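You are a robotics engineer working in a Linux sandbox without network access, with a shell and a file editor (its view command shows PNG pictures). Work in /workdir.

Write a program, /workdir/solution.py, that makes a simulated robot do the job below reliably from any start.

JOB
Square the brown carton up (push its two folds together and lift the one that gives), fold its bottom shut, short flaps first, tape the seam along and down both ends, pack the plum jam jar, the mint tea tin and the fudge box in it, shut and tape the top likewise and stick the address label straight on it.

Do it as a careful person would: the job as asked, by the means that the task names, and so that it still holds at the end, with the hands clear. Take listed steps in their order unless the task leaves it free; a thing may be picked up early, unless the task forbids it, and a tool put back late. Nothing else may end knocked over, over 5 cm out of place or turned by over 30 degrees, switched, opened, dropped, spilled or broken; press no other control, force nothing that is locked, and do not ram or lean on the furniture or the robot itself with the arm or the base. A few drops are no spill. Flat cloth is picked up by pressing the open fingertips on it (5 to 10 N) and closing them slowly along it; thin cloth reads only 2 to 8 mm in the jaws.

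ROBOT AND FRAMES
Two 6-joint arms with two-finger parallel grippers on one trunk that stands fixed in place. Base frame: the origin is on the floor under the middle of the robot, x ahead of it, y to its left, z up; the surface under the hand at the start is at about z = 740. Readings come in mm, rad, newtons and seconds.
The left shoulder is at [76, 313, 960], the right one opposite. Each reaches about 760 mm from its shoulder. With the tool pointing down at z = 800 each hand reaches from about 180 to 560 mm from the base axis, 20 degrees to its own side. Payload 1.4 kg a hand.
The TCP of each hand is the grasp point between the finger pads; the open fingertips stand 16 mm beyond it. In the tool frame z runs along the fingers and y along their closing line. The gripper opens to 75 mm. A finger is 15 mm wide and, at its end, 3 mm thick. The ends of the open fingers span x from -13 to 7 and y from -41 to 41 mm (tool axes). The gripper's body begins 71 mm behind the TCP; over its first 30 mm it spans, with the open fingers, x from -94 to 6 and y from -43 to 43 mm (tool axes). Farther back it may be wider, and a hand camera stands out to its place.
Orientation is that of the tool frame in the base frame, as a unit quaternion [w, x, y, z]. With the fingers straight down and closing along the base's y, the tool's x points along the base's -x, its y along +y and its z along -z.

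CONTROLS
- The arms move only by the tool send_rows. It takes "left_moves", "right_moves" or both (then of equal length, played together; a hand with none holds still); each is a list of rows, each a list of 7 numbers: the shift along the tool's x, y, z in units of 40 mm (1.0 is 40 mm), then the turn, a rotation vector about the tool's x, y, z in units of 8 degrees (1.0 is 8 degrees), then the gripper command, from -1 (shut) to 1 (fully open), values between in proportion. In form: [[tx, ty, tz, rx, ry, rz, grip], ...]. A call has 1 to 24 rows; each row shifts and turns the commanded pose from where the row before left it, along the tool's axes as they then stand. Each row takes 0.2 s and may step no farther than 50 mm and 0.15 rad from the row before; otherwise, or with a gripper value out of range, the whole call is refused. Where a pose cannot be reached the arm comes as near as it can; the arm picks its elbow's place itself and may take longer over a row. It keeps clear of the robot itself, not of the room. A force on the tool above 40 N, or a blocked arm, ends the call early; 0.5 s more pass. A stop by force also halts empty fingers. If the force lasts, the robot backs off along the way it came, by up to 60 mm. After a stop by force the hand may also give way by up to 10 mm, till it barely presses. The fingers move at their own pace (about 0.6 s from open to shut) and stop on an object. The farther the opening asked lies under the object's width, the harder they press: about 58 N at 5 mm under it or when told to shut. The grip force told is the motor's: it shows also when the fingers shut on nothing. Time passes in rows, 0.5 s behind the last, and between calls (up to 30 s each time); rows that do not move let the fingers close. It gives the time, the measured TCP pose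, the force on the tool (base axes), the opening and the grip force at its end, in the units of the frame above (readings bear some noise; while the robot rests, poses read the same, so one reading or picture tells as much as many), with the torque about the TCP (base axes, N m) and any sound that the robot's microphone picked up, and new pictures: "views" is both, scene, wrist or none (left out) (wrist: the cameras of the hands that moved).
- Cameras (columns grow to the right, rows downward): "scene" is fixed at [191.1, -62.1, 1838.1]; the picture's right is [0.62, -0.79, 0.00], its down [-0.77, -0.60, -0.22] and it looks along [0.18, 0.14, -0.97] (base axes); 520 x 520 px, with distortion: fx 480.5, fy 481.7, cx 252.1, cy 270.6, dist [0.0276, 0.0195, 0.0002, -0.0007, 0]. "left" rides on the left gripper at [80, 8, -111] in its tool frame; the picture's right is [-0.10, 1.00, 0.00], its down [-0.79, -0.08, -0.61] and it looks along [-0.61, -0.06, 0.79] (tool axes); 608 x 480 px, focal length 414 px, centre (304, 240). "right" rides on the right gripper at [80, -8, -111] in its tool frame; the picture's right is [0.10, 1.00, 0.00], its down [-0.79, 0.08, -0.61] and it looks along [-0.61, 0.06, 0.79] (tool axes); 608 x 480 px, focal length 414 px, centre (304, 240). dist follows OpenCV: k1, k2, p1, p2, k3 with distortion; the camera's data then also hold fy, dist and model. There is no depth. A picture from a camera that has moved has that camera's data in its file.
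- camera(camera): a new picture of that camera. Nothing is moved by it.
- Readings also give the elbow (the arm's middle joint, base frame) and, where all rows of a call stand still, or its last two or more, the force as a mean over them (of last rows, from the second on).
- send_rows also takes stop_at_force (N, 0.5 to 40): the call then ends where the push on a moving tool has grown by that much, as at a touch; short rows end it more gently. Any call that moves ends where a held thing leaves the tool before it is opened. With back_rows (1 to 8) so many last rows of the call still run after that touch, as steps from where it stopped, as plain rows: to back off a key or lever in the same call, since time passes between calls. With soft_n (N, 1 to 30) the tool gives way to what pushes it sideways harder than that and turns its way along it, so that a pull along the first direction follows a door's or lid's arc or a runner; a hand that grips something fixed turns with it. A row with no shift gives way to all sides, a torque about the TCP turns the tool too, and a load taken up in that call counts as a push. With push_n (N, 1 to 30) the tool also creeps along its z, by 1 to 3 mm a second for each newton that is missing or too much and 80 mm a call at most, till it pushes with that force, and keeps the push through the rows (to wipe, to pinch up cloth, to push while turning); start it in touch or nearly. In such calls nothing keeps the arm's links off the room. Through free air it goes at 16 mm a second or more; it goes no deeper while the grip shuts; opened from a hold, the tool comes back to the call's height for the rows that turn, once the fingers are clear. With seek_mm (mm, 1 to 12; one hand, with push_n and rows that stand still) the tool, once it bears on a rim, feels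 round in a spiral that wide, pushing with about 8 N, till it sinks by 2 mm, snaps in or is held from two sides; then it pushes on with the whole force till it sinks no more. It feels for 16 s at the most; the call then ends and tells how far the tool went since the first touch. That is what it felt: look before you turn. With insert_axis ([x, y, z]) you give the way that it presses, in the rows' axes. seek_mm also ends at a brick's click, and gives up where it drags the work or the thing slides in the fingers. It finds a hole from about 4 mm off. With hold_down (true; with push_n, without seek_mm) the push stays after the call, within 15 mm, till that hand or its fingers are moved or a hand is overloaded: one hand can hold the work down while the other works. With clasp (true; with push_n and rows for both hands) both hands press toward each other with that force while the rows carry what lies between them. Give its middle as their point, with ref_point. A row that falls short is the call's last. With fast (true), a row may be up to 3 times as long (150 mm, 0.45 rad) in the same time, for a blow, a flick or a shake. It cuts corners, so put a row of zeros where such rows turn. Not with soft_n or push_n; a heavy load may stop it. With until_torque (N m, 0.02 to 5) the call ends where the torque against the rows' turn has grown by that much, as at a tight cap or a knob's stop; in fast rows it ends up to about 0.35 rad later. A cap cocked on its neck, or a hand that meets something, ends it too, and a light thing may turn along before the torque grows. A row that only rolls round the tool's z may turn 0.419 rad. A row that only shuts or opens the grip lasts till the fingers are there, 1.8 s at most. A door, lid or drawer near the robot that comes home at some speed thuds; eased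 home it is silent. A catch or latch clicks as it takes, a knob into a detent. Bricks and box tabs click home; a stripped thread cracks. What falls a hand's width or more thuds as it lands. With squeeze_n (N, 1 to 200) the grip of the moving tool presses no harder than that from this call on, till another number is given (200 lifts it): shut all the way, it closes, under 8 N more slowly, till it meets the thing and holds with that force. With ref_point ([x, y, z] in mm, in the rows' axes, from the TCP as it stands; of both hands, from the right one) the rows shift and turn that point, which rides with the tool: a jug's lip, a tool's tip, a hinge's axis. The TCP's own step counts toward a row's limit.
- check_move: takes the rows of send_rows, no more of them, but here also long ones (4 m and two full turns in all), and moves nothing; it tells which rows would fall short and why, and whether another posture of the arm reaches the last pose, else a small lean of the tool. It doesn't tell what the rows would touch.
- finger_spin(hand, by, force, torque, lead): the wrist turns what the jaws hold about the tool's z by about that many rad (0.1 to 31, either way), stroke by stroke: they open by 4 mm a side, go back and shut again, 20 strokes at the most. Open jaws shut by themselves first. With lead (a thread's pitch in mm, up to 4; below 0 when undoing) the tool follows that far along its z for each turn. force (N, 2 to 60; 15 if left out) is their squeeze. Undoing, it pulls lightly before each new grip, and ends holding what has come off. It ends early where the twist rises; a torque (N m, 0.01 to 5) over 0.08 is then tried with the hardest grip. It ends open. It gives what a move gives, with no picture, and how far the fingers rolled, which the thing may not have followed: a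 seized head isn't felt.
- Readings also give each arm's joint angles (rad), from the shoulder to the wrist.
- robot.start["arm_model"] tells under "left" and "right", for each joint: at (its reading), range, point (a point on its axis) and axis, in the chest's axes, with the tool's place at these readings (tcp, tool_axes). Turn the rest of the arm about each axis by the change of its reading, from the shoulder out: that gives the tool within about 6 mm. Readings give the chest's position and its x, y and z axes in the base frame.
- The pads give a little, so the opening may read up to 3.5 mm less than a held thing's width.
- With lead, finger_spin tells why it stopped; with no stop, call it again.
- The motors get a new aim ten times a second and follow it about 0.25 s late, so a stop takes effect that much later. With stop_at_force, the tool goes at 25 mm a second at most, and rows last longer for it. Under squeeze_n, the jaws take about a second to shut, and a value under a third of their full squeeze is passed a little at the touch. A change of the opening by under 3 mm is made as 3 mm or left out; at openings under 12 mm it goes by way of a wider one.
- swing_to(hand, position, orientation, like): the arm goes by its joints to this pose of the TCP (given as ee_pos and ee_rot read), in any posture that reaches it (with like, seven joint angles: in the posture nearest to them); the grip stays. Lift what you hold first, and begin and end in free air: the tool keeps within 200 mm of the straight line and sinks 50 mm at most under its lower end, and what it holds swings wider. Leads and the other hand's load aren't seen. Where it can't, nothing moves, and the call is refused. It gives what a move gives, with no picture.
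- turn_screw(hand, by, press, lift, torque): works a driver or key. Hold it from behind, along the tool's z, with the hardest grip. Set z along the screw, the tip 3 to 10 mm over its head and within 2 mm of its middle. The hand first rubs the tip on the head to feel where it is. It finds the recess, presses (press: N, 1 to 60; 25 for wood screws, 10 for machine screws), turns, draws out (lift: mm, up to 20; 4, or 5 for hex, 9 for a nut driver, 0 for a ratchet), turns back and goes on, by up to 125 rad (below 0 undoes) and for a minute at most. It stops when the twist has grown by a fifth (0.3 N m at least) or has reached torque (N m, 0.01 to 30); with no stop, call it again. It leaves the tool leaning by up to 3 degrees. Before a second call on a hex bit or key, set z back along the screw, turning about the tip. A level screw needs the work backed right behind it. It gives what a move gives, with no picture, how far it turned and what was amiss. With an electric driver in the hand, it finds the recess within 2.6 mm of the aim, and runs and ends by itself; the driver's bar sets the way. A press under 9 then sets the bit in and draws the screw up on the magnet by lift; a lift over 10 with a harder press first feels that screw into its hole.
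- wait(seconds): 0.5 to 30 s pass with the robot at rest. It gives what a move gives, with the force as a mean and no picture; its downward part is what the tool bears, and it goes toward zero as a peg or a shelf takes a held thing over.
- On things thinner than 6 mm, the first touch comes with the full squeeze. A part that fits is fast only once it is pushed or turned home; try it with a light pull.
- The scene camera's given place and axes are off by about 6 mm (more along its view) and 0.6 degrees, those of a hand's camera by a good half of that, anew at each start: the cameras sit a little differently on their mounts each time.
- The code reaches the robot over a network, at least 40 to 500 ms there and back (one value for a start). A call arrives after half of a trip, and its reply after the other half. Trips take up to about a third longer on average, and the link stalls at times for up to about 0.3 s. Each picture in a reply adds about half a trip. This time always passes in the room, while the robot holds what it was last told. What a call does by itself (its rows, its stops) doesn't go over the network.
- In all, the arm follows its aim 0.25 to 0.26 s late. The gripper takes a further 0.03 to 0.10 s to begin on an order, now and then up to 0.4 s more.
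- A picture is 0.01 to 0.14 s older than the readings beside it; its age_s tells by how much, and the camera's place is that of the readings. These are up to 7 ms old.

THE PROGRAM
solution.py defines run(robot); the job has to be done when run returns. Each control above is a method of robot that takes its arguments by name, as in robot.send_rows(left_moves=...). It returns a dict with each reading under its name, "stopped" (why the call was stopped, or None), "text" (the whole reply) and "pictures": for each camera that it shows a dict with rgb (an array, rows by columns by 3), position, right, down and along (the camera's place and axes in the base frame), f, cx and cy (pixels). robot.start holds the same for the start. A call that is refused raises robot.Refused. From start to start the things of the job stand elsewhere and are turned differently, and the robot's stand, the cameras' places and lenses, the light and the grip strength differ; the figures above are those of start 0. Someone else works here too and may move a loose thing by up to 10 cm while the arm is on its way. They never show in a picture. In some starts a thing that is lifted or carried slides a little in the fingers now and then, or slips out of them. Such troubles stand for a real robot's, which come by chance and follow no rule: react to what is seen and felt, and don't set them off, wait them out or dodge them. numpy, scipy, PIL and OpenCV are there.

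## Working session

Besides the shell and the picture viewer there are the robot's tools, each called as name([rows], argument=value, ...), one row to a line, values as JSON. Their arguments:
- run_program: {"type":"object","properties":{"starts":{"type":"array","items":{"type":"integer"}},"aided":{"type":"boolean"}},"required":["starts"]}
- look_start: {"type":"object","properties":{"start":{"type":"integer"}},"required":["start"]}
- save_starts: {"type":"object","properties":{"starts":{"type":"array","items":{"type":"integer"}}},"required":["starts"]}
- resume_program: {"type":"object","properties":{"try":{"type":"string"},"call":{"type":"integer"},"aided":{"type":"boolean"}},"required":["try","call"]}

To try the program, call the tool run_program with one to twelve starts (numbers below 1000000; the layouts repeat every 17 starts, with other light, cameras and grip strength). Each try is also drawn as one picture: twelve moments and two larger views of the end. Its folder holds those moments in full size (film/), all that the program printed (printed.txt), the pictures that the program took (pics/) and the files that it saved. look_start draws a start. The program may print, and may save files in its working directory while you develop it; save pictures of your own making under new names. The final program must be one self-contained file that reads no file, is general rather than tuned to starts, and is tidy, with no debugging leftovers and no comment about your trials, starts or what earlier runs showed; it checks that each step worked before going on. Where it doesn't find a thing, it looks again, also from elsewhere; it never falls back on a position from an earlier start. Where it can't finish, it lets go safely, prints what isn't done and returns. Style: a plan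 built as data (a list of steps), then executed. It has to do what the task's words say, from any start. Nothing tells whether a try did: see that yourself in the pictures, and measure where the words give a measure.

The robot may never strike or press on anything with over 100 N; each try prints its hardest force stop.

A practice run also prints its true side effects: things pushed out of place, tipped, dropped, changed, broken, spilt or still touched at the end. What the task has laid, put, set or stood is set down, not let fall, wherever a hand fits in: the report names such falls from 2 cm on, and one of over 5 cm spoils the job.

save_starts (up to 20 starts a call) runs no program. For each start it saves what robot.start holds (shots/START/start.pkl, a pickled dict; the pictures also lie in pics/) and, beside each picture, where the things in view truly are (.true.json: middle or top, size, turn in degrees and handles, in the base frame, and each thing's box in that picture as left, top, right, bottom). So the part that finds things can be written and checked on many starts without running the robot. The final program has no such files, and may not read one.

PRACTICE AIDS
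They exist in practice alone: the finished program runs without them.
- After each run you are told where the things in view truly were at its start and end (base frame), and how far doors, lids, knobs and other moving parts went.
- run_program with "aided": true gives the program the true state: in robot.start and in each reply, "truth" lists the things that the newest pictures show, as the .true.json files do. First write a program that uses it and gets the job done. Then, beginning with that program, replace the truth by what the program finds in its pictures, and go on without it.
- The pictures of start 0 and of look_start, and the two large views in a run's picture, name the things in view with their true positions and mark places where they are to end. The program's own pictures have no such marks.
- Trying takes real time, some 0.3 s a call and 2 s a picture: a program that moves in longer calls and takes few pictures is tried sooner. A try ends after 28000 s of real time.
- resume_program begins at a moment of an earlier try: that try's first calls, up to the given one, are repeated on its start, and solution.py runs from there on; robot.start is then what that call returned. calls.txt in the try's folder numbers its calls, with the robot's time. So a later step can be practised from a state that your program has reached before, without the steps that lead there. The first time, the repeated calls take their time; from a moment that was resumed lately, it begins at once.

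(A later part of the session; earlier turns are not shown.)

```bash
cd /workdir; cat src/job.py src/watch.py src/carton.py src/fit.py src/survey.py; cat exp/aid.py exp/dev.py
```

```text
# ---------------------------------------------------------------- the job

class Job(Body):
    """The robot, and what it has seen of the things and done with them."""

    def __init__(self, robot):
        super().__init__(robot)
        self.places, self.taping_places = {}, {}
        self.goods = {goods.name: goods for goods in goods_to_pack()}
        self.points = self.carton = self.gun_home = self.label = None
        self.gun_in_hand = inv(TAPING_GRASP)

    def level(self, place):
        """The height that a thing stands at: the tray's floor or the table."""
        inside = "tray" in self.places and np.all(abs(apply(inv(flat(*self.places["tray"])), vec(*place[:2], 0))[:2]) < (95, 80))
        return TABLE + 4 * inside

    def frame(self, name):
        return flat(*self.places[name], self.level(self.places[name]) if name in self.goods else TABLE)

    def put(self, name, place):
        self.places[name] = place
        F = self.frame(name)
        if name == "table":
            self.table = np.float32(apply(F, TABLE_OUTLINE)[:, :2])
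        else:
            self.things[name] = [Balls(placed(lying_gun(place), GUN_BALLS))] if name == "gun" else KINDS[name].shapes(F)
        if name == "feeder":
            self.things["label"] = [Box(F @ pose(LABEL_OUTLINE.mean(0)), (*LABEL, 8))]

    def expect(self, carton):
        self.carton, self.things["carton"] = carton, carton.shapes()

    def back_off(self, hand):
        """Withdraw a hand from whatever it has come near to."""
        arm = self.arms[hand]
        if not arm.holds and self.room(hand, arm.q, arm.width) < 15:
            ways = unit(np.array([Z, -arm.pose[:3, 2], Z - arm.pose[:3, 2]]))
            q = ik(hand, shifted(arm.pose, ways[:, None] * vec(15, 30, 45)[:, None]))
            room = self.room(hand, q, arm.width).sum(1) - 999 * (margin(q).min(1) < 0)
            self.move(step=10, **{hand: shifted(arm.pose, 45 * ways[room.argmax()])})


def places_near(wish, *ranges):
    return nearest(grid(*ranges).T, wish, (1, 1, 2.5))


def plan_squaring(job, place):
    job.need_room(lying(place, 2).shapes(), 10)
    plan_loosening(job, lying(place, 2))
    plan_pushing(job, lying(place, 12))
    plan_setting(job, lying(place, 50))
    plan_standing_up(job, lying(place + (0, 8, -5), 92), (430, 50, -10))


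def spare(job, plan, *args):
    """How much reach and room a plan has to spare; 0 is plenty."""
    job.worth = 0
    return job.worth if can(plan, job, *args) else -np.inf


def draw_carton_near(job):
    def plan(place):
        plan_squaring(job, place)
        plan_slide(job, job.carton, place)

    places = places_near((420, 50, -5), range(380, 501, 15), range(-40, 185, 15), range(-28, 21, 8))
    places = [place for place in places if can(job.need_room, lying(place, 2).shapes() + lying(place, FULLY_BENT).shapes(), 10)]
    here = spare(job, plan_squaring, job.carton.base())
    if here < -3:
        place = job.best_place(places, plan, 14)
        if spare(job, plan_squaring, place) > here + 1:
            slide(job, place)


def shut(place, below):
    return Carton(upright(place, below), 90, [48, 90, 48, 90] + [90 * below] * 4)


def taping_places(job, below):
    """Where the carton is best taped, standing on its open flaps or on its bottom; a good place has good ones round it."""
    if below not in job.taping_places:
        axes = range(395, 546, 15), range(-30, 96, 25), range(-32, 1, 6)
        places = grid(*axes).T
        worths = np.maximum([spare(job, plan_gun_run, shut(place, below)) for place in places], -5)
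        around = uniform_filter(worths.reshape([len(axis) for axis in axes]), 3, mode="nearest").ravel() - worths
        hopes = worths + around / 2 - norm((places - (470, 20, -15)) / (400, 150, 25))
        first = np.argsort(-hopes)[:16]
        worths = around[first] / 2 + [spare(job, plan_taping, shut(place, below)) for place in places[first]]
        job.taping_places[below] = places[first[np.argsort(-worths)]][:np.isfinite(worths).sum()]
    return job.taping_places[below]


def stand_carton_up(job):
    places = [*taping_places(job, False)[:6], *places_near((430, 40, -10), range(390, 481, 30), range(10, 101, 30), (-20, 0, 20))]
    stand_up(job, job.best_place(places, lambda place: plan_standing_up(job, job.carton, place), 3))


def bring_to_gun(job):
    places, here = taping_places(job, job.carton.taped), spare(job, plan_taping, job.carton)
    if here < -2 and len(places) and spare(job, plan_taping, shut(places[0], job.carton.taped)) > here + 1:
        shift_carton(job, places, CARTON_WEIGHT + sum(goods.weight for goods in job.goods.values() if goods.packed))


def packing_places(job):
    def plan(job, place):
        carton = Carton(upright(place, True), 90, [0] * 4 + [90] * 4)
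        job.need_room(carton.shapes(), 15)
        for goods in job.goods.values():
            job.best_of(lambda hand, grasp: plan_put_in(job, hand, goods, carton, grasp), itertools.product(HANDS, goods.grasps), 1)

    places = [*taping_places(job, True)[:6], *places_near((450, 30, -15), range(410, 491, 20), (10, 30, 50), (-20, -10))]
    return list(itertools.islice((place for place in places if can(plan, job, place)), 8))


def fold_second_long_flap(job):
    fold_flap(job, 0 if job.carton.flaps[0] < job.carton.flaps[2] else 2)


def tape(job):
    if not job.holder("gun"):
        take_gun(job)
    tape_seam(job)


def stick_label(job):
    if not job.holder("label"):
        peel_label(job)
    lay_label(job)
    press_label(job)


def clear_hands(job):
    for hand in HANDS:
        job.park(hand)


Step = collections.namedtuple("Step", "what do look done tries", defaults=(None, None, 3))


def closing(end):
    """The steps that shut and tape the end of the carton that is up."""
    return [
        Step(f"fold the {end}'s near short flap", lambda job: fold_flap(job, 3), see_carton, lambda job: job.carton.flaps[3] > 35),
        Step(f"crease the {end}'s near short flap", lambda job: crease_flap(job, 3), see_carton, lambda job: job.carton.flaps[3] > 72),
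        Step(f"fold the {end}'s far short flap", lambda job: fold_flap(job, 1), see_carton, lambda job: job.carton.flaps[1] > 35),
        Step(f"fold the {end}'s first long flap", lambda job: fold_first_long_flap(job, 1), see_carton,
             lambda job: job.carton.flaps[[0, 2]].max() > 35 and job.carton.flaps[1] > 72),
        Step(f"fold the {end}'s second long flap", fold_second_long_flap, see_carton, lambda job: job.carton.flaps[[0, 2]].min() > 35),
        Step(f"bring the {end} within the tape gun's reach", bring_to_gun, see_carton, lambda job: can(plan_taping, job, job.carton)),
        Step(f"tape the {end}", tape, see_carton, lambda job: job.carton.flaps[:4].min() > 80),
        Step("lay the tape gun down", put_gun_down, None, lambda job: not job.holder("gun")),
    ]


PLAN = [
    Step("look round", survey),
    Step("find the things", find_things),
    Step("draw the flat carton within reach", draw_carton_near, see_carton, lambda job: can(plan_squaring, job, job.carton.base()), 4),
    Step("lift the fold that gives", loosen, see_carton, lambda job: job.carton.shear > 8, 4),
    Step("push the folds together", push_folds, see_carton, lambda job: job.carton.shear > 35),
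    Step("set the carton square", set_square, see_carton, lambda job: job.carton.shear > 76),
    Step("stand the carton bottom up", stand_carton_up, see_carton, lambda job: job.carton.T[2, 2] > 0.9),
    *closing("bottom"),
    Step("turn the carton on its end", lambda job: turn_on_end(job, packing_places(job)), see_carton, lambda job: job.carton.T[2, 2] < 0.5),
    Step("turn the carton open end up", lambda job: turn_open_end_up(job, packing_places(job)), see_carton, lambda job: job.carton.taped),
    *[Step(f"pack the {name}", lambda job, name=name: pack(job, name), see_carton, lambda job, name=name: job.goods[name].packed, 4)
      for name in (FUDGE, JAR, TIN)],
    *closing("top"),
    Step("put the tape gun back", put_gun_back, lambda job: find(job, "gun"), gun_is_home),
    Step("stick the label on", stick_label),
    Step("take the hands away", clear_hands, see_carton),
]


def carry_out(job, step):
    """Do a step till it is seen to have worked; one with no check has worked when nothing went wrong in it."""
    for _ in range(step.tries):
        trouble = None
        try:
            step.do(job)
        except (Failed, job.robot.Refused) as error:
            trouble = str(error)
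            print(f"trouble as I {step.what}: {trouble}")
            for hand in HANDS:
                with contextlib.suppress(Failed):
                    job.back_off(hand)
        if step.look:
            step.look(job)
        if step.done(job) if step.done else not trouble:
            return
    raise Failed(trouble or "it did not work")

def see_carton(job): pass
def see_gun_in_hand(job): pass
def see_goods_in_hand(job, hand, goods): pass

# ---------------------------------------------------------------- the carton's shape

LONG, SHORT, BOARD, FLAP = 220.0, 150.0, 3.5, 76.0
WALL_LENGTH = vec(LONG, SHORT, LONG, SHORT)
HALF_DEPTH = vec(50.5, 47.0, 50.5, 47.0)
LYING = np.column_stack([-Y, Z, -X])


def panel_frames(shear, flaps):
    """Frames of the four walls, then of the upper and the lower flaps: x along the hinge, y inward, z outward."""
    shear, flaps = np.asarray(shear, float)[..., None], np.asarray(flaps, float)
    across = vec(-1, 0, 1, 0) * SHORT / 2
    walls = flat(vec(0, 1, 0, -1) * LONG / 2 + across * cos(shear), across * sin(shear),
                 vec(0, 0, 180, 180) + vec(0, 1, 0, 1) * shear)
    upper = walls @ pose(HALF_DEPTH[:, None] * Z, rx(-flaps[..., :4]))
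    lower = walls @ turned(ry(180)) @ pose(HALF_DEPTH[:, None] * Z, rx(-flaps[..., 4:]))
    return np.concatenate(np.broadcast_arrays(walls, upper, lower), -3)


def lying_pose(place, shear):
    """The carton's frame when it lies on the wall whose middle is at place (x, y, yaw), its bottom to the robot."""
    offset = np.stack(np.broadcast_arrays(0.0, -SHORT / 2 * cos(shear), TABLE + BOARD + SHORT / 2 * sin(shear)), -1)
    return flat(*place) @ pose(offset, LYING)


class Carton:
    """Walls 0 and 2 are the long ones. Flaps 0 to 3 are at the end being worked on; 0 degrees is open, 90 shut."""

    def __init__(self, T, shear=90.0, flaps=(0,) * 8):
        self.T, self.shear, self.flaps = T, shear, np.array(flaps, float)

    @property
    def taped(self):
        return self.flaps[4:].min() > 60

    def frames(self):
        return self.T @ panel_frames(self.shear, self.flaps)

    def shapes(self, but=()):
        parts = [((0, -BOARD / 2, 0), (a, BOARD, 2 * h)) for a, h in zip(WALL_LENGTH, HALF_DEPTH)]
        parts += [((0, -BOARD / 2, FLAP / 2), (a - 2 * BOARD, BOARD, FLAP)) for a in np.tile(WALL_LENGTH, 2)]
        return [Box(F @ pose(p), size) for k, (F, (p, size)) in enumerate(zip(self.frames(), parts)) if k not in but]

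    def base(self):
        """Place (x, y, yaw) of the wall that the lying carton rests on."""
        return vec(*self.frames()[0, :2, 3], bearing(-self.T[:3, 2]))

# ---------------------------------------------------------------- fitting outlines to pictures

def edge_map(view):
    """For each pixel, the strength and (doubled) direction of the edge there."""
    lab = cv2.cvtColor(view.rgb.astype(np.float32) / 255, cv2.COLOR_RGB2LAB)
    lab = cv2.GaussianBlur(lab, (0, 0), 0.9)
    gx, gy = (cv2.Sobel(lab, -1, *d) / 8 for d in ((1, 0), (0, 1)))
    power = np.sum(gx * gx + gy * gy, -1)
    floor = (0.4 + 2 * np.median(np.sqrt(power))) ** 2
    turn = np.dstack([np.sum(gx * gx - gy * gy, -1), 2 * np.sum(gx * gy, -1)])
    edges = turn / (power + floor + 0.45 * np.sqrt(power * floor) + 1e-6)[..., None]
    ridge = np.sqrt(power / cv2.dilate(power + 1e-6, np.ones((5, 5))))
    return edges * (ridge * view.mask)[..., None]


def loop(points):
    """The segments of a closed line."""
    points = np.asarray(points, float)
    return np.stack([points, np.roll(points, -1, -2)], -2)


def rectangle(a, b, z=0.0):
    return np.array([(-a / 2, -b / 2, z), (a / 2, -b / 2, z), (a / 2, b / 2, z), (-a / 2, b / 2, z)])


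def circle(radius, z=0.0, n=20):
    a = np.arange(n) * 360 / n
    return np.c_[radius * cos(a), radius * sin(a), np.full(n, z)]


def carried(T, points):
    """Points of a frame, for one pose or many."""
    points = np.asarray(points, float)
    moved = points.reshape(-1, 3) @ np.swapaxes(T[..., :3, :3], -1, -2) + T[..., None, :3, 3]
    return moved.reshape(T.shape[:-2] + points.shape)


def in_sight(view, points, covers):
    px = view.project(points).round().astype(int)
    h, w = view.rgb.shape[:2]
    seen = (apply(inv(view.T), points)[:, 2] > 40) & (px.min(1) > 2) & (px[:, 0] < w - 3) & (px[:, 1] < h - 3)
    seen[seen] = view.mask[px[seen, 1], px[seen, 0]] > 0
    for shape in covers:
        seen &= ~shape.hides(points, view.T[:3, 3])
    return seen


def fit_outline(views, outline, guess, spread, covers=lambda x: (), rounds=14, tries=250):
    """The parameters for which outline's segments lie best on the pictures' edges, and how well (0 to 1)."""
    rng, mean, cov = np.random.default_rng(1), np.array(guess, float), np.diag(np.square(spread))
    first = outline(mean[None])[0]
    count = (norm(first[:, 1] - first[:, 0]) / 7).astype(int) + 1
    which = np.repeat(np.arange(len(count)), count)
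    along = np.concatenate([(np.arange(n) + 0.5) / n for n in count])[:, None]
    maps = [edge_map(v) for v in views]
    for n in range(rounds + 1):
        x = rng.multivariate_normal(mean, cov, tries * (4 if n == 0 else 1)) if n < rounds else mean[None]
        x[0] = mean
        ends = outline(x)[:, which]
        points = ends[..., 0, :] * (1 - along) + ends[..., 1, :] * along
        tangents = unit(ends[0, :, 1] - ends[0, :, 0])
        score, total, hiding = np.zeros(len(x)), 0, covers(mean)
        for view, edges in zip(views, maps):
            seen = in_sight(view, points[0], hiding)
            if seen.sum() < 3:
                continue
            px = view.project(points[:, seen]).astype(np.float32)
            d = view.project(points[0, seen] + tangents[seen]) - px[0]
            blur = np.clip(0.3 * np.median(px.std(0)), 0.6, 6.0)
            found = cv2.remap(cv2.GaussianBlur(edges, (0, 0), blur), px[..., 0], px[..., 1], cv2.INTER_LINEAR)
            normal = np.c_[d[:, 1] ** 2 - d[:, 0] ** 2, -2 * d[:, 0] * d[:, 1]] / (np.sum(d * d, 1)[:, None] + 1e-9)
            score += np.sum(found * normal, (1, 2))
            total += seen.sum()
        if total < 10:
            return mean, 0.0
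        score = score / total - 0.002 * np.sum(((x - guess) / spread) ** 2, 1) * (n < rounds)
        if n < rounds:
            best = x[np.argsort(-score)[:tries // 10]]
            cov = 0.75 * (best - best.mean(0)).T @ (best - best.mean(0)) / len(best) + 0.25 * cov
            mean = best.mean(0)
    return mean, score[0]

# ---------------------------------------------------------------- first look round

UNEXPLORED = [standing(flat(500, 0), (2000, 2000, 85)), standing(flat(800, 0), (420, 900, 275)),
              standing(flat(420, -630, -45), (230, 520, 275))]
SURVEY = [  # hand, target, distance, yaw, dip, roll
    ("left", (510, 370, 770), 380, 10, 55, 0),
    ("left", (520, 330, 770), 380, 40, 50, -60),
    ("left", (690, 100, 820), 430, -15, 25, 45),
    ("left", (700, 0, 850), 400, -45, 25, -50),
    ("left", (700, 0, 830), 480, -10, 40, 0),
    ("left", (430, 50, 745), 430, -40, 55, 0),
    ("left", (450, 50, 745), 400, -80, 50, 30),
    ("left", (520, -150, 780), 450, -35, 35, -60),
    ("left", (700, -50, 850), 480, -30, 10, 70),
    ("left", (540, 330, 770), 360, -20, 50, 50),
    ("right", (420, -480, 760), 400, -25, 55, 0),
    ("right", (480, -330, 780), 370, -30, 50, 50),
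    ("right", (500, -290, 790), 350, 20, 55, -50),
    ("right", (690, -100, 820), 430, 15, 25, -45),
    ("right", (700, 0, 850), 400, 45, 25, 50),
    ("right", (700, 0, 830), 480, 10, 40, 0),
    ("right", (430, 0, 745), 430, 40, 55, 0),
    ("right", (450, 0, 745), 400, 80, 50, -30),
    ("right", (700, 50, 850), 480, 30, 10, -70),
    ("right", (470, -400, 770), 380, 0, 45, 0),
]


def survey(job):
    job.things["unexplored"] = UNEXPLORED
    for hand in HANDS:
        job.swing(hand, job.arms[hand].q)
    job.views = [job.look_at(hand, vec(*target), *how) for hand, target, *how in SURVEY]
    job.points = calibrate(job.views, job.arms)
    for hand in HANDS:
        job.park(hand)
    job.views.append(job.look("scene"))
    for camera in (*HANDS, "scene"):
        views = [v for v in job.views if (v.hand or "scene") == camera]
        job.tints[camera] = table_tint(views)
        for view in views:
            view.tint = job.tints[camera]

# ---- truth stand-ins and data collection
DRY_=lambda: globals().get('DRY')
def all_truth(job):
    t={x['name']:x for x in job.robot.start.get('truth',[])}
    for e in job.robot.log:
        for x in e['r'].get('truth',[]): t[x['name']]=x
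    return t
def recent_truth(job,n):
    return {x['name']:x for e in job.robot.log[-n:] for x in e['r'].get('truth',[])}
def true_carton(t,old=None):
    W=['front','right','back','left']; fl=np.zeros(8) if old is None else old[1].copy(); sh=2.0 if old is None else old[0]; A=[];B=[]
    for n,e in t.items():
        w=n.split()[2:]
        if not n.startswith('brown carton') or 'now' not in e: continue
        if w[1]=='wall': sh=180-e['now'] if w[0]=='back' else e['now']
        else: fl[W.index(w[0])+4*(w[1]=='top')]=e['now']
    S=Carton(np.eye(4),sh,fl).shapes()
    for n,e in t.items():
        w=n.split()[2:]
        if not n.startswith('brown carton') or w==['inside']: continue
        k=0 if not w else W.index(w[0])+{'wall':0,'bottom':4,'top':8}[w[1]]
        A.append(S[k].T[:3,3]); B.append(e['centre'])
        if 'axis' in e and k>3: A.append(Carton(np.eye(4),sh,fl).frames()[k,:3,3]); B.append(e['pivot'])
    A,B=np.array(A),np.array(B,float); R=Rotation.align_vectors(B-B.mean(0),A-A.mean(0))[0].as_matrix()
    return pose(B.mean(0)-R@A.mean(0),R),sh,fl
def carton_of(job,t):
    T,sh,fl=true_carton(t,getattr(job,'_tc',None)); job._tc=(sh,fl)
    V=[Carton(T,sh,fl),Carton(T@turned(rx(180)),180-sh,fl[[6,5,4,7,2,1,0,3]])]
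    V+=[Carton(c.T@turned(rz(180)),c.shear,c.flaps[[2,3,0,1,6,7,4,5]]) for c in V]
    return min(V,key=lambda c:gap(c.T,job.carton.T)[1])
def cstr(c): return ' '.join(f"at {c.T[:3,3].round()} x{(c.T[:3,0]*100).round()} z{(c.T[:3,2]*100).round()} sh{c.shear:.0f} fl{c.flaps.astype(int)}".replace('.','').split())
def peek(job,cams=('scene',),say=True):
    t={}
    for c in cams: t.update(truth(job,c))
    c=carton_of(job,t)
    if say: print('  ',job.robot.n,cstr(c))
    return c
def keep(job,kind,**d):
    os.makedirs('data',exist_ok=True)
    with open(f'data/{job.robot.n:04d}_{kind}.pkl','wb') as f: _P(f).dump(dict(d,step=getattr(job,'_what',''),things=job.things,places=dict(job.places),poses={h:a.pose for h,a in job.arms.items()}))
def true_places(t):
    P={n:vec(*t[n]['centre'][:2],t[n]['yaw']) for n in (FUDGE,JAR,TIN) if n in t}
    if 'gift tray' in t: P['tray']=vec(*t['gift tray']['centre'][:2],t['gift tray']['yaw'])
    if 'address label' in t: e=t['address label']; P['feeder']=vec(*apply(flat(*e['centre'][:2],e['yaw']+90),-57*X)[:2],e['yaw']+90)
    if 'blue tape gun' in t: e=t['blue tape gun']; P['gun']=vec(*e['handles'][0][:2],e['yaw'])
    return P
def miss(job,name):
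    p=true_places(all_truth(job)).get(name)
    if p is None or name not in job.places: return ''
    e=job.places[name]-p; e[2]=wrap(e[2],180)*(name not in(JAR,TIN)); return e
def _logged(f):
    def g(job,*a,**k):
        r=f(job,*a,**k); name=[x for x in a if isinstance(x,str) and x in KINDS][0]
        if f.__name__=='locate' and len(a[1])<5: keep(job,'locate',views=a[1],name=name,truth=all_truth(job),ok=r,centre=a[2])
        print('    ',job.robot.n,f.__name__,name,r,job.places.get(name),'err',miss(job,name)); return r
    return g
locate,see_near=_logged(locate),_logged(see_near)
_look=Body.look
def look(job,camera):
    v=_look(job,camera); job.robot.views=job.robot.__dict__.get('views',[])[-4:]+[v]; return v
Body.look=look
_see_near=see_near
def see_near(job,hand,name):
    before=job.places[name]; r=_see_near(job,hand,name); keep(job,'near',views=job.robot.views[-1:],name=name,before=before,truth=recent_truth(job,1)); return r
def see_carton(job):
    if getattr(job,'_seen',0)==job.robot.n: return
    clear_hands(job); views=[job.look(c) for c in ('scene',*HANDS)]; t=recent_truth(job,3); c=carton_of(job,t)
    keep(job,'carton',views=views,expected=job.carton,true=c,truth=t,holds=job.arms['right'].holds); print('    ',job.robot.n,cstr(c)); job.expect(c); job._seen=job.robot.n
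    for n,g in job.goods.items():
        if g.packed and n in t and 'pack' in job._what: print('      ',n,apply(inv(c.T),t[n]['centre']),'tilt',t[n].get('tilt'))
def see_gun_in_hand(job):
    G=job.arms['right'].pose@job.gun_in_hand; views=[job.look('right'),job.look('scene')]
    for yaw in (-70,-25):
        with contextlib.suppress(Failed): views.append(job.look_at('left',apply(G,ROLLER/2+ROLL/2),300,yaw,30))
    t=recent_truth(job,9).get('blue tape gun'); keep(job,'gunheld',views=views,G=G,truth=t,carton=job.carton)
    h,c=apply(inv(G),t['handles'][0][:3]),apply(inv(G),t['centre'])-(93.5,16,0); d=c+(c-h)*1.4
    print('     gun off handle',h,'centre',c,'roller',d); job.gun_in_hand=job.gun_in_hand@pose(d*(0.7,0.7,0.8))
def see_goods_in_hand(job,hand,goods):
    v=job.look(hand); t=recent_truth(job,1).get(goods.name); F=job.arms[hand].pose@inv(goods.grasp)
    keep(job,'goodsheld',views=[v],name=goods.name,F=F,truth=t,carton=job.carton)
    if t: print('     held',goods.name,apply(inv(F),t['centre'])-goods.size[2]/2*Z,'tilt',t.get('tilt'),'w',job.arms[hand].width)
def main(job):
    first=getattr(job,'_next',0)
    for n,step in list(enumerate(PLAN))[first:globals().get('LAST',99)]:
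        if step.look and step.look.__name__=='see_carton': step=step._replace(look=see_carton)
        job._what=step.what; n0=job.robot.n; print(f'-- {n} {step.what}')
        try: carry_out(job,step)
        except Failed as e: print('GAVE UP',e); return
        job._next=n+1
        if n==1: keep(job,'survey',views=job.views,points=job.points,truth=all_truth(job)); job.views=[]
        if job.robot.n>n0: mark(job,str(n+1))
JOB=Job

# ================================================================ development only
import pickle, json, os, time, traceback
np.set_printoptions(precision=1,suppress=True,linewidth=170)
_log=open('out.txt','w')
def print(*a): _log.write(' '.join(str(x) for x in a)+'\n'); _log.flush()
RESUME=None
_tr=open('trace.txt','w')
class Spy:
    def __init__(s,robot,n): s.robot=robot; s.start=robot.start; s.n=n; s.log=[]; s.Refused=robot.Refused; s.last=robot.start
    def __getattr__(s,name):
        def f(**kw):
            r=getattr(s.robot,name)(**kw); s.n+=1; s.last=r
            s.log.append(dict(n=s.n,name=name,r={k:v for k,v in r.items() if k!='pictures'}))
            if 'left_joint angles' in r and s.job:
                import sys; fr=sys._getframe(1)
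                while fr.f_code.co_name in('call','move','grip','grasp','ease','<dictcomp>'): fr=fr.f_back
                o=f'{s.n} {fr.f_code.co_name}:{fr.f_lineno} t{r["time_s"]:.0f}'
                for h,a in s.job.arms.items():
                    a.read(r)
                    if h+'_moves' in kw or kw.get('hand')==h or name=='wait': o+=f' {h[0]} {apply(a.pose,TOE)} F{a.effort(TOE)} w{a.width:.0f}'
                s.log[-1]['order']={h:(ik(h,a.command),a.heading.copy(),ik(h,a.aim)-a.offset) for h,a in s.job.arms.items()}
                _tr.write(' '.join(o.split())+'\n'); _tr.flush()
            if r.get('stopped'): print('  STOP',s.n,r['stopped'][:150])
            for l in r.get('text','').split('\n')[1:]:
                if ':' not in l[:50] and l.strip() or 'sound' in l or 'heard' in l: print('  NOTE',s.n,l[:150])
            return r
        return f
class _P(pickle.Pickler):
    def reducer_override(s,o):
        if isinstance(o,type) and globals().get(o.__name__) is o and o.__module__==Spy.__module__: return (_cls,(o.__name__,))
        return NotImplemented
    def persistent_id(s,o): return '_cls' if o is _cls else None
def _cls(n): return globals()[n]
class _U(pickle.Unpickler):
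    def persistent_load(s,p): return _cls
def mark(job,name):
    d=dict(job.__dict__); d.pop('robot'); d['_base']=dict(BASE_SHIFT)
    with open(f'state_{name}.pkl','wb') as f: _P(f).dump((job.robot.n,d))
    print('== mark',name,'call',job.robot.n,'t',[e['r']['time_s'] for e in [{'r':{'time_s':0}}]+job.robot.log if 'time_s' in e['r']][-1],'real %.0f'%(time.time()-_t0))
def _rundir(run):
    import glob
    n,_,s=str(run).partition('_')
    return glob.glob(f'/workdir/runs/{int(n):03d}_'+(f'start{s}' if s else '*'))[0]
def load_state(run,name):
    return _U(open(_rundir(run)+f'/state_{name}.pkl','rb')).load()
def call_time(run,name):
    return float(re.search(r'== mark %s call \d+ t (\S+)'%name,open(_rundir(run)+'/out.txt').read())[1])
_t0=time.time()
def show(job,*hs):
    for h in hs or HANDS:
        a=job.arms[h]; print('  ',job.robot.n,h[0],'tip',a.tip,'e',a.pose[:3,3]-a.aim[:3,3],rotvec(a.pose[:3,:3]@a.aim[:3,:3].T),'F',a.effort(),'w',a.width)
def truth(job,cam='scene'):
    return {t['name']:t for t in job.call('camera',camera=cam).get('truth',[])}
def angles(t):
    o=[]
    for n,e in t.items():
        if n=='brown carton': o.append('C%s y%s t%s'%([int(x) for x in e['centre']],e['yaw'],e['tilt']))
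        elif n.startswith('brown carton') and 'now' in e and (abs(e['now'])>3 or 'wall' in n) and n[13:]!='back wall': o.append(''.join(w[0] for w in n.split()[2:])+'=%d'%e['now'])
    print('     A',' '.join(sorted(o)))
def run(robot):
    job=JOB(robot); job.robot=Spy(robot,0); job.robot.job=job
    if RESUME:
        job.robot.n,d=load_state(*min(RESUME,key=lambda r:abs(call_time(*r)-robot.start['time_s']))); job.__dict__.update(d); BASE_SHIFT.update(d['_base'])
        for n,g in getattr(job,'goods',{}).items(): g.opening=g.size[1]+19
    try: main(job)
    except Exception: print(traceback.format_exc()[-900:])
    finally: pickle.dump(job.robot.log,open('log.pkl','wb'))
JOB=Body
def step(f,job,*a):
    try: return f(job,*a)
    except Failed as e:
        if not globals().get('DRY'): raise
        print('# dry',f.__name__,e)
```

```bash
cd /workdir; cat src/square.py src/turn.py src/see.py
```

```text
# ---------------------------------------------------------------- squaring the carton

TABLE_FRICTION = 0.55
FLAP_END = HALF_DEPTH[0] + FLAP
LOOSENED, PAST_SQUARE, FULLY_BENT = 44.0, 104.0, 135.0
BUT_CARTON = dict(but=("arm", "carton"), touching=("table",))


def lying(place, shear):
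    return Carton(lying_pose(place, shear), shear)


def along_short_wall(shear, radius=SHORT, out=BOARD):
    """A point on the short wall that rises, in the frame of the wall that lies on the table."""
    return vec(0, -LONG / 2 - radius * cos(shear) - out * sin(shear), TABLE + BOARD + radius * sin(shear) - out * cos(shear))


def to_far_fold(shear):
    return unit(vec(0, LONG + SHORT * cos(shear), -SHORT * sin(shear)))


def plan_slide(job, carton, goal):
    start, end, paths = flat(*carton.base()), flat(*goal), {}
    top = TABLE + 2 * BOARD + SHORT * sin(carton.shear) * vec(0.2, 1)
    for hand, y, z in zip(HANDS, (80, -150), top):
        spots = np.array([[apply(F, (x, y, z + up)) for F, up in ((start, 50), (start, 0), (end, 0), (end, 50))]
                          for x in (0, 45, 95)])
        options = touch_at(spots[:, None], Z, ATTITUDES[:, None]).reshape(-1, 4, 4, 4)
        other = body("left", ik("left", paths["left"]), 0).reshape(-1, 4) if paths else None
        paths[hand] = job.best(hand, options, 0, np.add.outer((0, 0.2, 0.5), LEAN / 60).ravel(), other=other,
                               but=("carton",) if paths else ("arm", "carton"), touching=("table",))
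    return paths


def slide(job, goal):
    """Press on the flat carton with both hands and draw it to the goal."""
    paths = plan_slide(job, job.carton, goal)
    job.reach({h: P[0] for h, P in paths.items()}, 0)
    drag = {h: 5 * (1.1 * TABLE_FRICTION * unit(P[2, :3, 3] - P[1, :3, 3]) - Z) for h, P in paths.items()}
    job.move(step=8, hold=1, **{h: [P[1], loaded(h, P[1], -5 * Z), loaded(h, P[1], drag[h]), loaded(h, P[2], drag[h])]
                                for h, P in paths.items()})
    job.move(step=12, **{h: [loaded(h, P[2], -3 * Z), P[2], P[3]] for h, P in paths.items()})


def plan_loosening(job, carton):
    F = flat(*carton.base())
    slant, lean, side = grid((17, 22, 27, 32), range(0, 61, 10), (1, -1))
    pin = apply(F, (-FLAP_END - 9, -15, TABLE + 3))
    left, = job.best("left", toes(pin, F[:3, 0], slant, lean, side)[:, None], 0,
                     abs(slant - 27) / 20 + abs(lean - 15) / 100, want=12, **BUT_CARTON)
    along, slant, lean, side = grid((-34, -20), (21, 28, 35, 42), range(0, 61, 10), (1, -1))
    folds = apply(F, vec(0, -LONG / 2 - SHORT - 10, TABLE + 3) + np.outer(along, X))
    right, = job.best("right", toes(folds, F[:3, 1], slant, lean, side)[:, None], 0,
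                      abs(slant - 42) / 30 + abs(lean - 10) / 60 + abs(along + 20) / 100, want=12, **BUT_CARTON)
    job.need_table(pin, folds[0])
    return dict(left=left, right=right)


def loosen(job):
    """Dead flat, the folds only lock when pushed: hold the lower flap by its bare rim and raise the free fold."""
    ahead, across = flat(*job.carton.base())[:3, :2].T
    poses = plan_loosening(job, job.carton)
    job.reach({h: shifted(T, 40 * Z) for h, T in poses.items()}, 0)
    left, right = job.feel_down(**poses).values()
    job.move(step=6, left=[shifted(left, 6 * Z), shifted(left, 6 * Z - 18 * ahead)], right=[shifted(right, 2 * Z)] * 2)
    job.ease(left=shifted(left, 6 * Z + 3 * ahead))
    job.move(step=3, hold=1, left=shifted(left, 6 * Z + 15 * ahead))
    pin = pose(job.arms["left"].pose[:3, 3] - 3 * Z, left[:3, :3])
    job.move(step=4, hold=1, left=[pin, loaded("left", pin, ahead - 11 * Z, TOE)])
    pinned = 1.3 < (apply(job.arms["left"].pose, TOE) - apply(left, TOE))[2] < 6.5
    right = shifted(right, 1.5 * Z + 9 * across)
    turn = flat(0, 0, bearing(ahead))[:3, :3]

    def lifted(shear):
        push = min(2 + shear / 6, 6) * turn @ to_far_fold(shear)
        way = turn @ (along_short_wall(shear) - along_short_wall(2))
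        return loaded("right", shifted(right, way), push + Z, TOE), loaded("left", pin, ahead - 11 * Z - push * vec(0.5, 0.5, 0), TOE)

    if pinned:
        job.move(step=3, right=right)
        arc = [lifted(s) for s in np.linspace(2, LOOSENED, 8)]
        job.move(step=6, hold=3, right=[a[0] for a in arc], left=[a[1] for a in arc])
        job.move(step=10, right=[a[0] for a in arc[:1:-1]], left=[a[1] for a in arc[:1:-1]])
    job.move(step=10, left=[pin, shifted(pin, 6 * Z - 15 * ahead), shifted(pin, 50 * Z - 25 * ahead)],
             right=[shifted(right, 20 * Z - 5 * across), shifted(right, 25 * Z - 10 * across), shifted(right, 60 * Z - 10 * across)])
    if not pinned:
        raise Failed("the fingertip missed the lower flap's rim")


def plan_bending(job, carton, shear):
    """The right hand's way with the free fold as the carton is bent to that shear, and the shears on it."""
    F = flat(*carton.base())
    shears = np.linspace(carton.shear, shear, int(shear - carton.shear) // 7 + 2)
    for s in shears[::-5]:
        job.need_room(lying(carton.base(), s).shapes(), 8)
    spots = [along_short_wall(s) + vec(-15, -3, -12) if s < 90 else along_short_wall(s, SHORT - 12, BOARD + 3) - 15 * X
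             for s in shears]
    spots = apply(F, [spots[0] - 10 * Y] + spots)
    spots[:, 2] = np.maximum(spots[:, 2], TABLE + 6)
    slant, lean, side = grid((2, 8, 14, 20), range(0, 61, 10), (1, -1))
    options = np.stack([toes(p, F[:3, 1], slant, lean, side) for p in spots], 1)
    return job.best("right", options, 0, abs(slant - 14) / 20 + abs(lean - 10) / 100, want=12, **BUT_CARTON), shears


def bend(job, left, press, right, shears, seconds):
    """While the left hand holds, the right one pushes the free fold along its arc, and lets it back."""
    turn = rz(job.carton.base()[2])
    job.reach(dict(right=shifted(right[0], 45 * Z)), 0)
    job.ease(right=right[0])
    dips = np.interp(shears, (0, 90, FULLY_BENT), (-4, 27, 65))
    sizes = np.interp(shears, (shears[0], shears[0] + 25, 100, 125, FULLY_BENT), (2, 6.5, 5.5, 6, 10))
    pushes = [size * turn @ vec(0, cos(dip), -sin(dip)) for size, dip in zip(sizes, dips)]
    job.move(step=7, hold=1, right=[loaded("right", shifted(T, 4 * turn @ Y), f, TOE) for T, f in zip(right[1:], pushes)],
             left=[loaded("left", left, -press * Z - f * vec(0.6, 0.6, 0), TOE) for f in pushes])
    job.call("wait", seconds=seconds)
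    back = right[1:][shears > shears[-1] - 62][::-1]
    job.move(step=8, right=[*back, shifted(back[-1], 45 * Z - 15 * turn @ Y)])
    job.move(step=10, left=[left, shifted(left, -15 * left[:3, 2] + 5 * Z), shifted(left, -70 * left[:3, 2])])


def plan_pushing(job, carton):
    F = flat(*carton.base())
    stop = apply(F, (-15, LONG / 2 + 8, TABLE + 3))
    job.need_table(stop)
    slant, lean, side = grid((22, 30, 38, 46), range(0, 61, 10), (1, -1))
    left, = job.best("left", toes(stop, -F[:3, 1], slant, lean, side)[:, None], 0, abs(slant - 42) / 25 + lean / 100,
                     want=12, **BUT_CARTON)
    return left, *plan_bending(job, carton, PAST_SQUARE)


def push_folds(job):
    """One hand stops a fold; the other pushes the opposite fold towards it and lifts it till the carton is square."""
    left, *way = plan_pushing(job, job.carton)
    job.reach(dict(left=shifted(left, 40 * Z)), 0)
    left = job.feel_down(left=left)["left"]
    job.move(step=8, left=loaded("left", left, -9 * Z, TOE))
    bend(job, left, 9, *way, 3)


def plan_setting(job, carton):
    place = carton.base()
    depth, k = grid((15, 28, 40), range(len(ATTITUDES)))
    R = ATTITUDES[k.astype(int)]
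    spots = apply(flat(*place), np.c_[depth - FLAP_END, 0 * k + 15, 0 * k + TABLE + BOARD])
    touch = touch_at(spots, Z, R)
    options = np.stack([shifted(touch, 25 * Z - 60 * R[:, :, 2]), shifted(touch, 20 * Z), touch], 1)
    walls = [lying(place, s).shapes(but=(0, 4)) for s in (carton.shear, carton.shear, FULLY_BENT)]
    walls[2] += walls[0]
    left = job.best("left", options, 0, (40 - depth) / 40 + LEAN[k.astype(int)] / 80, want=12, also=walls, **BUT_CARTON)
    return left, *plan_bending(job, carton, FULLY_BENT)


def set_square(job):
    """The creases spring back, so hold the carton down from inside and bend it well past square."""
    left, *way = plan_setting(job, job.carton)
    job.reach(dict(left=left[0]), 0)
    job.move(step=10, left=[left[1], left[2], loaded("left", left[2], -13 * Z)])
    bend(job, left[2], 13, *way, 15)

# ---------------------------------------------------------------- turning the carton

CLAMP_DIP = 0.19  # fingers that point down more steeply slide on a wall
CLAMP_OPENING, CLAMP_FORCE, CARTON_WEIGHT, SLIDING_FRICTION = 50.0, 7.0, 1.5, 0.3


def upright(place, shut_below=False):
    """The frame of a carton that stands at place (x, y, yaw), on its open flaps or on its shut end."""
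    return flat(*place, TABLE + (HALF_DEPTH[0] + BOARD if shut_below else FLAP_END))


def corners(carton):
    return np.vstack([apply(b.T, grid((-1, 1), (-1, 1), (-1, 1)).T * b.half) for b in carton.shapes()])


def tumbling(carton, goal, lifts):
    """The carton on its way to the goal, its lowest corner that high over the table."""
    way = [Carton(blend(carton.T, goal, s), carton.shear, carton.flaps) for s in np.linspace(0, 1, len(lifts))]
    for c, lift in zip(way, lifts):
        c.T = shifted(c.T, (TABLE + lift - corners(c)[:, 2].min()) * Z)
    return way


def plan_standing_up(job, carton, place):
    return job.best_of(lambda turn: plan_swinging_up(job, carton, upright(place) @ turned(rz(turn))), zip((0, 180)))


def plan_swinging_up(job, carton, goal):
    way = tumbling(carton, goal, (0, 5, 15, 20, 20, 15, 0))
    for c in way[1:]:
        job.need_room(c.shapes(), 10)
    job.need_table(*corners(way[-1]))
    along, slant, side, first, last = grid((-35, 0, 35), range(-80, 81, 10), (0, 180), (-8, -16, -24), (-8, 0, 8, 14))
    cost = abs(along) / 100 + abs(slant) / 120 + abs(first) / 40 + abs(last) / 20
    grasp = pinches(along, slant, side)
    bends = np.outer((1, 0.6, 0.2, 0, 0, 0, 0), first) + np.outer((0, 0, 0, 0, 0.3, 0.7, 1), last)
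    poses = [c.frames()[6] @ turned(rx(-b)) @ grasp for c, b in zip(way, bends)]
    poses[0] = pose((way[0].frames()[6] @ grasp)[:, :3, 3], poses[0][:, :3, :3])
    paths = np.stack([poses[0] @ pose(-60 * Z), *poses, poses[-1] @ pose(-60 * Z)], 1)
    walls = [c.shapes(but=(6,)) for c in (way[0], *way, way[-1])]
    return job.best_of(lambda hand: (hand, job.best(hand, paths, 40, cost, also=walls, but=("arm", "carton"))), zip(HANDS))


def stand_up(job, place):
    """Pinch the upper long flap of the bottom and stand the carton on its other end."""
    hand, path = plan_standing_up(job, job.carton, place)
    job.park(OTHER[hand])
    job.travel(hand, path[0], 40)
    job.ease(**{hand: path[1]})
    job.grasp(hand, 1, 7, "flap", path[0])
    job.move(step=14, turn=4, hold=1, **{hand: path[2:-1]})
    job.expect(Carton(upright(place), job.carton.shear))
    job.release(hand, 30, path[-1])


def plan_clamping(job, carton, goal, level, lift):
    """Both hands' ways as they clamp the long walls: one with open fingers turns the carton, the other is its pivot."""
    way = tumbling(carton, goal, lift * vec(0, 0.7, 1, 1, 1, 0.7, 0))
    for c in way[1:]:
        job.need_room(c.shapes(), 10)
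    job.need_table(*(corners(way[-1]) * 0.7 + goal[:3, 3] * 0.3))
    stages, off = [way[0], *way, way[-1]], np.outer(np.r_[35, np.zeros(len(way)), 35], Z)
    shares, walls = np.r_[0, np.linspace(0, 1, len(way)), 1], [c.shapes() for c in stages]

    def faces(hand):
        out = -SIDE[hand] * np.sign(carton.T[1, 1]) * Y
        return np.array([c.T for c in stages]) @ pose(out * (SHORT / 2 + BOARD) + level * Z, axes_zx(out, X))

    def driving(hand):
        spin, *keys = grid(range(0, 360, 15), *[(-40, -26, -14, -7, 0, 7, 14, 26, 40)] * 3)
        tilts = np.array(keys).T @ [np.interp(shares, (0, 0.5, 1), k) for k in np.eye(3)]
        paths = faces(hand) @ touch_at(off, Z, rz(spin)[:, None] @ ry(tilts) @ FINGERS_DOWN)
        cost = np.abs(tilts).max(1) / 90 + np.ptp(tilts, axis=1) / 120 + 30 * np.maximum(-paths[..., 2, 2].min(1) - CLAMP_DIP, 0)
        return job.best(hand, paths[cost < 4], CLAMP_OPENING, cost[cost < 4], also=walls, but=("arm", "carton"))

    def pivoting(hand):
        F = faces(hand)
        slant, dip, roll = grid(range(-48, 49, 6), (0, 5, 8, 11), range(-180, 180, 20))
        R = down(bearing(-F[:, :3, 2].mean(0)) + slant, 90 - dip, roll)
        paths = touch_at((F @ pose(off))[:, :3, 3], F[:, :3, 2], R[:, None])
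        return job.best(hand, paths, 0, abs(slant) / 70 + dip / 60, also=walls, but=("arm", "carton"))

    def plan(driver):
        pivot = pivoting(OTHER[driver])
        return way[-1], driver, {driver: driving(driver), OTHER[driver]: pivot}

    return job.best_of(plan, zip(HANDS))


def clamp_and_carry(job, carton, driver, paths, drag):
    """Clamp the carton between the hands and lead it along the paths against a force of drag."""
    job.reach({h: P[0] for h, P in paths.items()}, {driver: CLAMP_OPENING, OTHER[driver]: 0})
    job.ease(**{h: blend(P[1], P[0], 0.15) for h, P in paths.items()})
    inward = {h: unit(carried(paths[OTHER[h]], TIP) - carried(paths[h], TIP)) for h in HANDS}
    pressing = {h: loaded(h, P, CLAMP_FORCE * inward[h]) for h, P in paths.items()}
    leading = {h: loaded(h, P, CLAMP_FORCE * inward[h] + drag / 2) for h, P in paths.items()}
    job.move(step=6, hold=1, **{h: [paths[h][1], pressing[h][1]] for h in HANDS})
    job.move(step=12, turn=4, hold=1, **{h: [*leading[h][1:-1], shifted(pressing[h][-2], -4 * Z)] for h in HANDS})
    job.move(step=8, **{h: paths[h][-2:] for h in HANDS})
    job.expect(carton)


def plan_setting_down(job, carton, places):
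    """From its end, the carton goes on to stand on its taped bottom."""
    options = [(flat(*place) @ turned(ry(180)), level) for place in places for level in (-34, -40)]
    return job.best_of(lambda goal, level: plan_clamping(job, carton, goal, level, 14), options, 3)


def turn_on_end(job, places):
    def plan(x, y, yaw, level):
        first = plan_clamping(job, job.carton, flat(x, y, yaw) @ turned(ry(90)), level, 14)
        plan_setting_down(job, first[0], places[:3])
        return first

    options = nearest(grid(range(440, 521, 20), range(-20, 61, 20), (-20, -10, 0), (-20, -34)).T, (480, 40, -10, -20))
    clamp_and_carry(job, *job.best_of(plan, options[:40], 3), CARTON_WEIGHT * Z)


def turn_open_end_up(job, places):
    carton, driver, paths = plan_setting_down(job, job.carton, places)
    clamp_and_carry(job, Carton(carton.T @ turned(ry(180)), 90, np.roll(carton.flaps, 4)), driver, paths, CARTON_WEIGHT * Z)


def shift_carton(job, places, weight):
    """Slide the upright carton to the first of the places where it can be brought."""
    options = [(flat(*place), level) for place in places for level in (34, 20)]
    carton, driver, paths = job.best_of(lambda goal, level: plan_clamping(job, job.carton, goal, level, 0), options, 2)
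    way = carton.T[:3, 3] - job.carton.T[:3, 3]
    clamp_and_carry(job, carton, driver, paths, SLIDING_FRICTION * weight * way / max(norm(way), 10))

# ---------------------------------------------------------------- looking for things

SURE = {"tray": 0.17, "feeder": 0.6, "gun": 0.38, "carton": 0.48, FUDGE: 0.3, JAR: 0.38, TIN: 0.4}  # least fit of the colours
MOVED = 140.0
TABLE_SPOTS = [(-230, -400), (-280, 40), (-100, 330), (-120, -250), (-300, -300), (-80, -500), (-50, 100), (80, 400), (-230, 270)]


def locate(job, name, views, centre, reach):
    """Note the thing's place if the pictures show it."""
    place, fit = KINDS[name].search(views, centre, reach)
    if fit > SURE[name]:
        job.put(name, KINDS[name].refine([v for v in views if v.hand], place, job.level(place))[0])
    return fit > SURE[name]


def look_for(job, name):
    """Go over the table with the hands' cameras till the thing shows."""
    views = [job.look("scene")]
    for spot in apply(job.frame("table"), np.c_[TABLE_SPOTS, np.zeros(len(TABLE_SPOTS))]):
        hand = HANDS[int(spot[1] < 0)]
        with contextlib.suppress(Failed):
            job.park(OTHER[hand])
            views.append(job.look_at(hand, spot, 370, dip=65))
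            if locate(job, name, views, job.places["table"], 620):
                return
    raise Failed(f"the {name} is not to be found")


def find(job, name):
    """Look afresh at a thing, from two sides."""
    hand = HANDS[int(job.places[name][1] < 0)]
    job.park(OTHER[hand])
    low, high = KINDS[name].edges.min((0, 1)), KINDS[name].edges.max((0, 1))
    target = apply(job.frame(name), (low + high) / 2)
    yaw, size = bearing(target - arm_base(hand)), norm(high - low)
    views = [job.look_at(hand, target - size / 8 * rz(yaw + turn) @ X, 270 + size / 3, yaw + turn, 62) for turn in (-30, 30)]
    if not locate(job, name, views + [job.look("scene")], job.places[name], MOVED):
        look_for(job, name)


def approach(job, hand, name, opening, plan):
    """Go to the start of the planned way to a thing; gives the way once the thing is seen to be where it leads."""
    path = plan()
    for _ in range(3):
        job.travel(hand, path[0], opening)
        before = job.frame(name)
        if not see_near(job, hand, name):
            find(job, name)
        elif gap(before, job.frame(name))[0] < 8:
            return job.frame(name) @ inv(before) @ path
        path = plan()
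    raise Failed(f"the {name} does not stay in its place")


def see_near(job, hand, name):
    place, fit = KINDS[name].refine([job.look(hand)], job.places[name], job.level(job.places[name]), 3)
    if fit > 0.25:
        job.put(name, place)
    return fit > 0.25


def find_things(job):
    hands = [v for v in job.views if v.hand]
    job.put("table", KINDS["table"].refine(hands, KINDS["table"].search(job.views, (550, -150), 400)[0])[0])
    job.put("leaflet", leaflet_place(job.points, hands))
    names = ("tray", "feeder", "gun", "carton", FUDGE, JAR, TIN)
    for name in [n for n in names if not locate(job, n, job.views, job.places["table"], 620)]:
        look_for(job, name)
    del job.things["unexplored"]
    job.gun_home = job.places["gun"]
    job.expect(lying(job.places["carton"], 2))
    see_carton(job)
```

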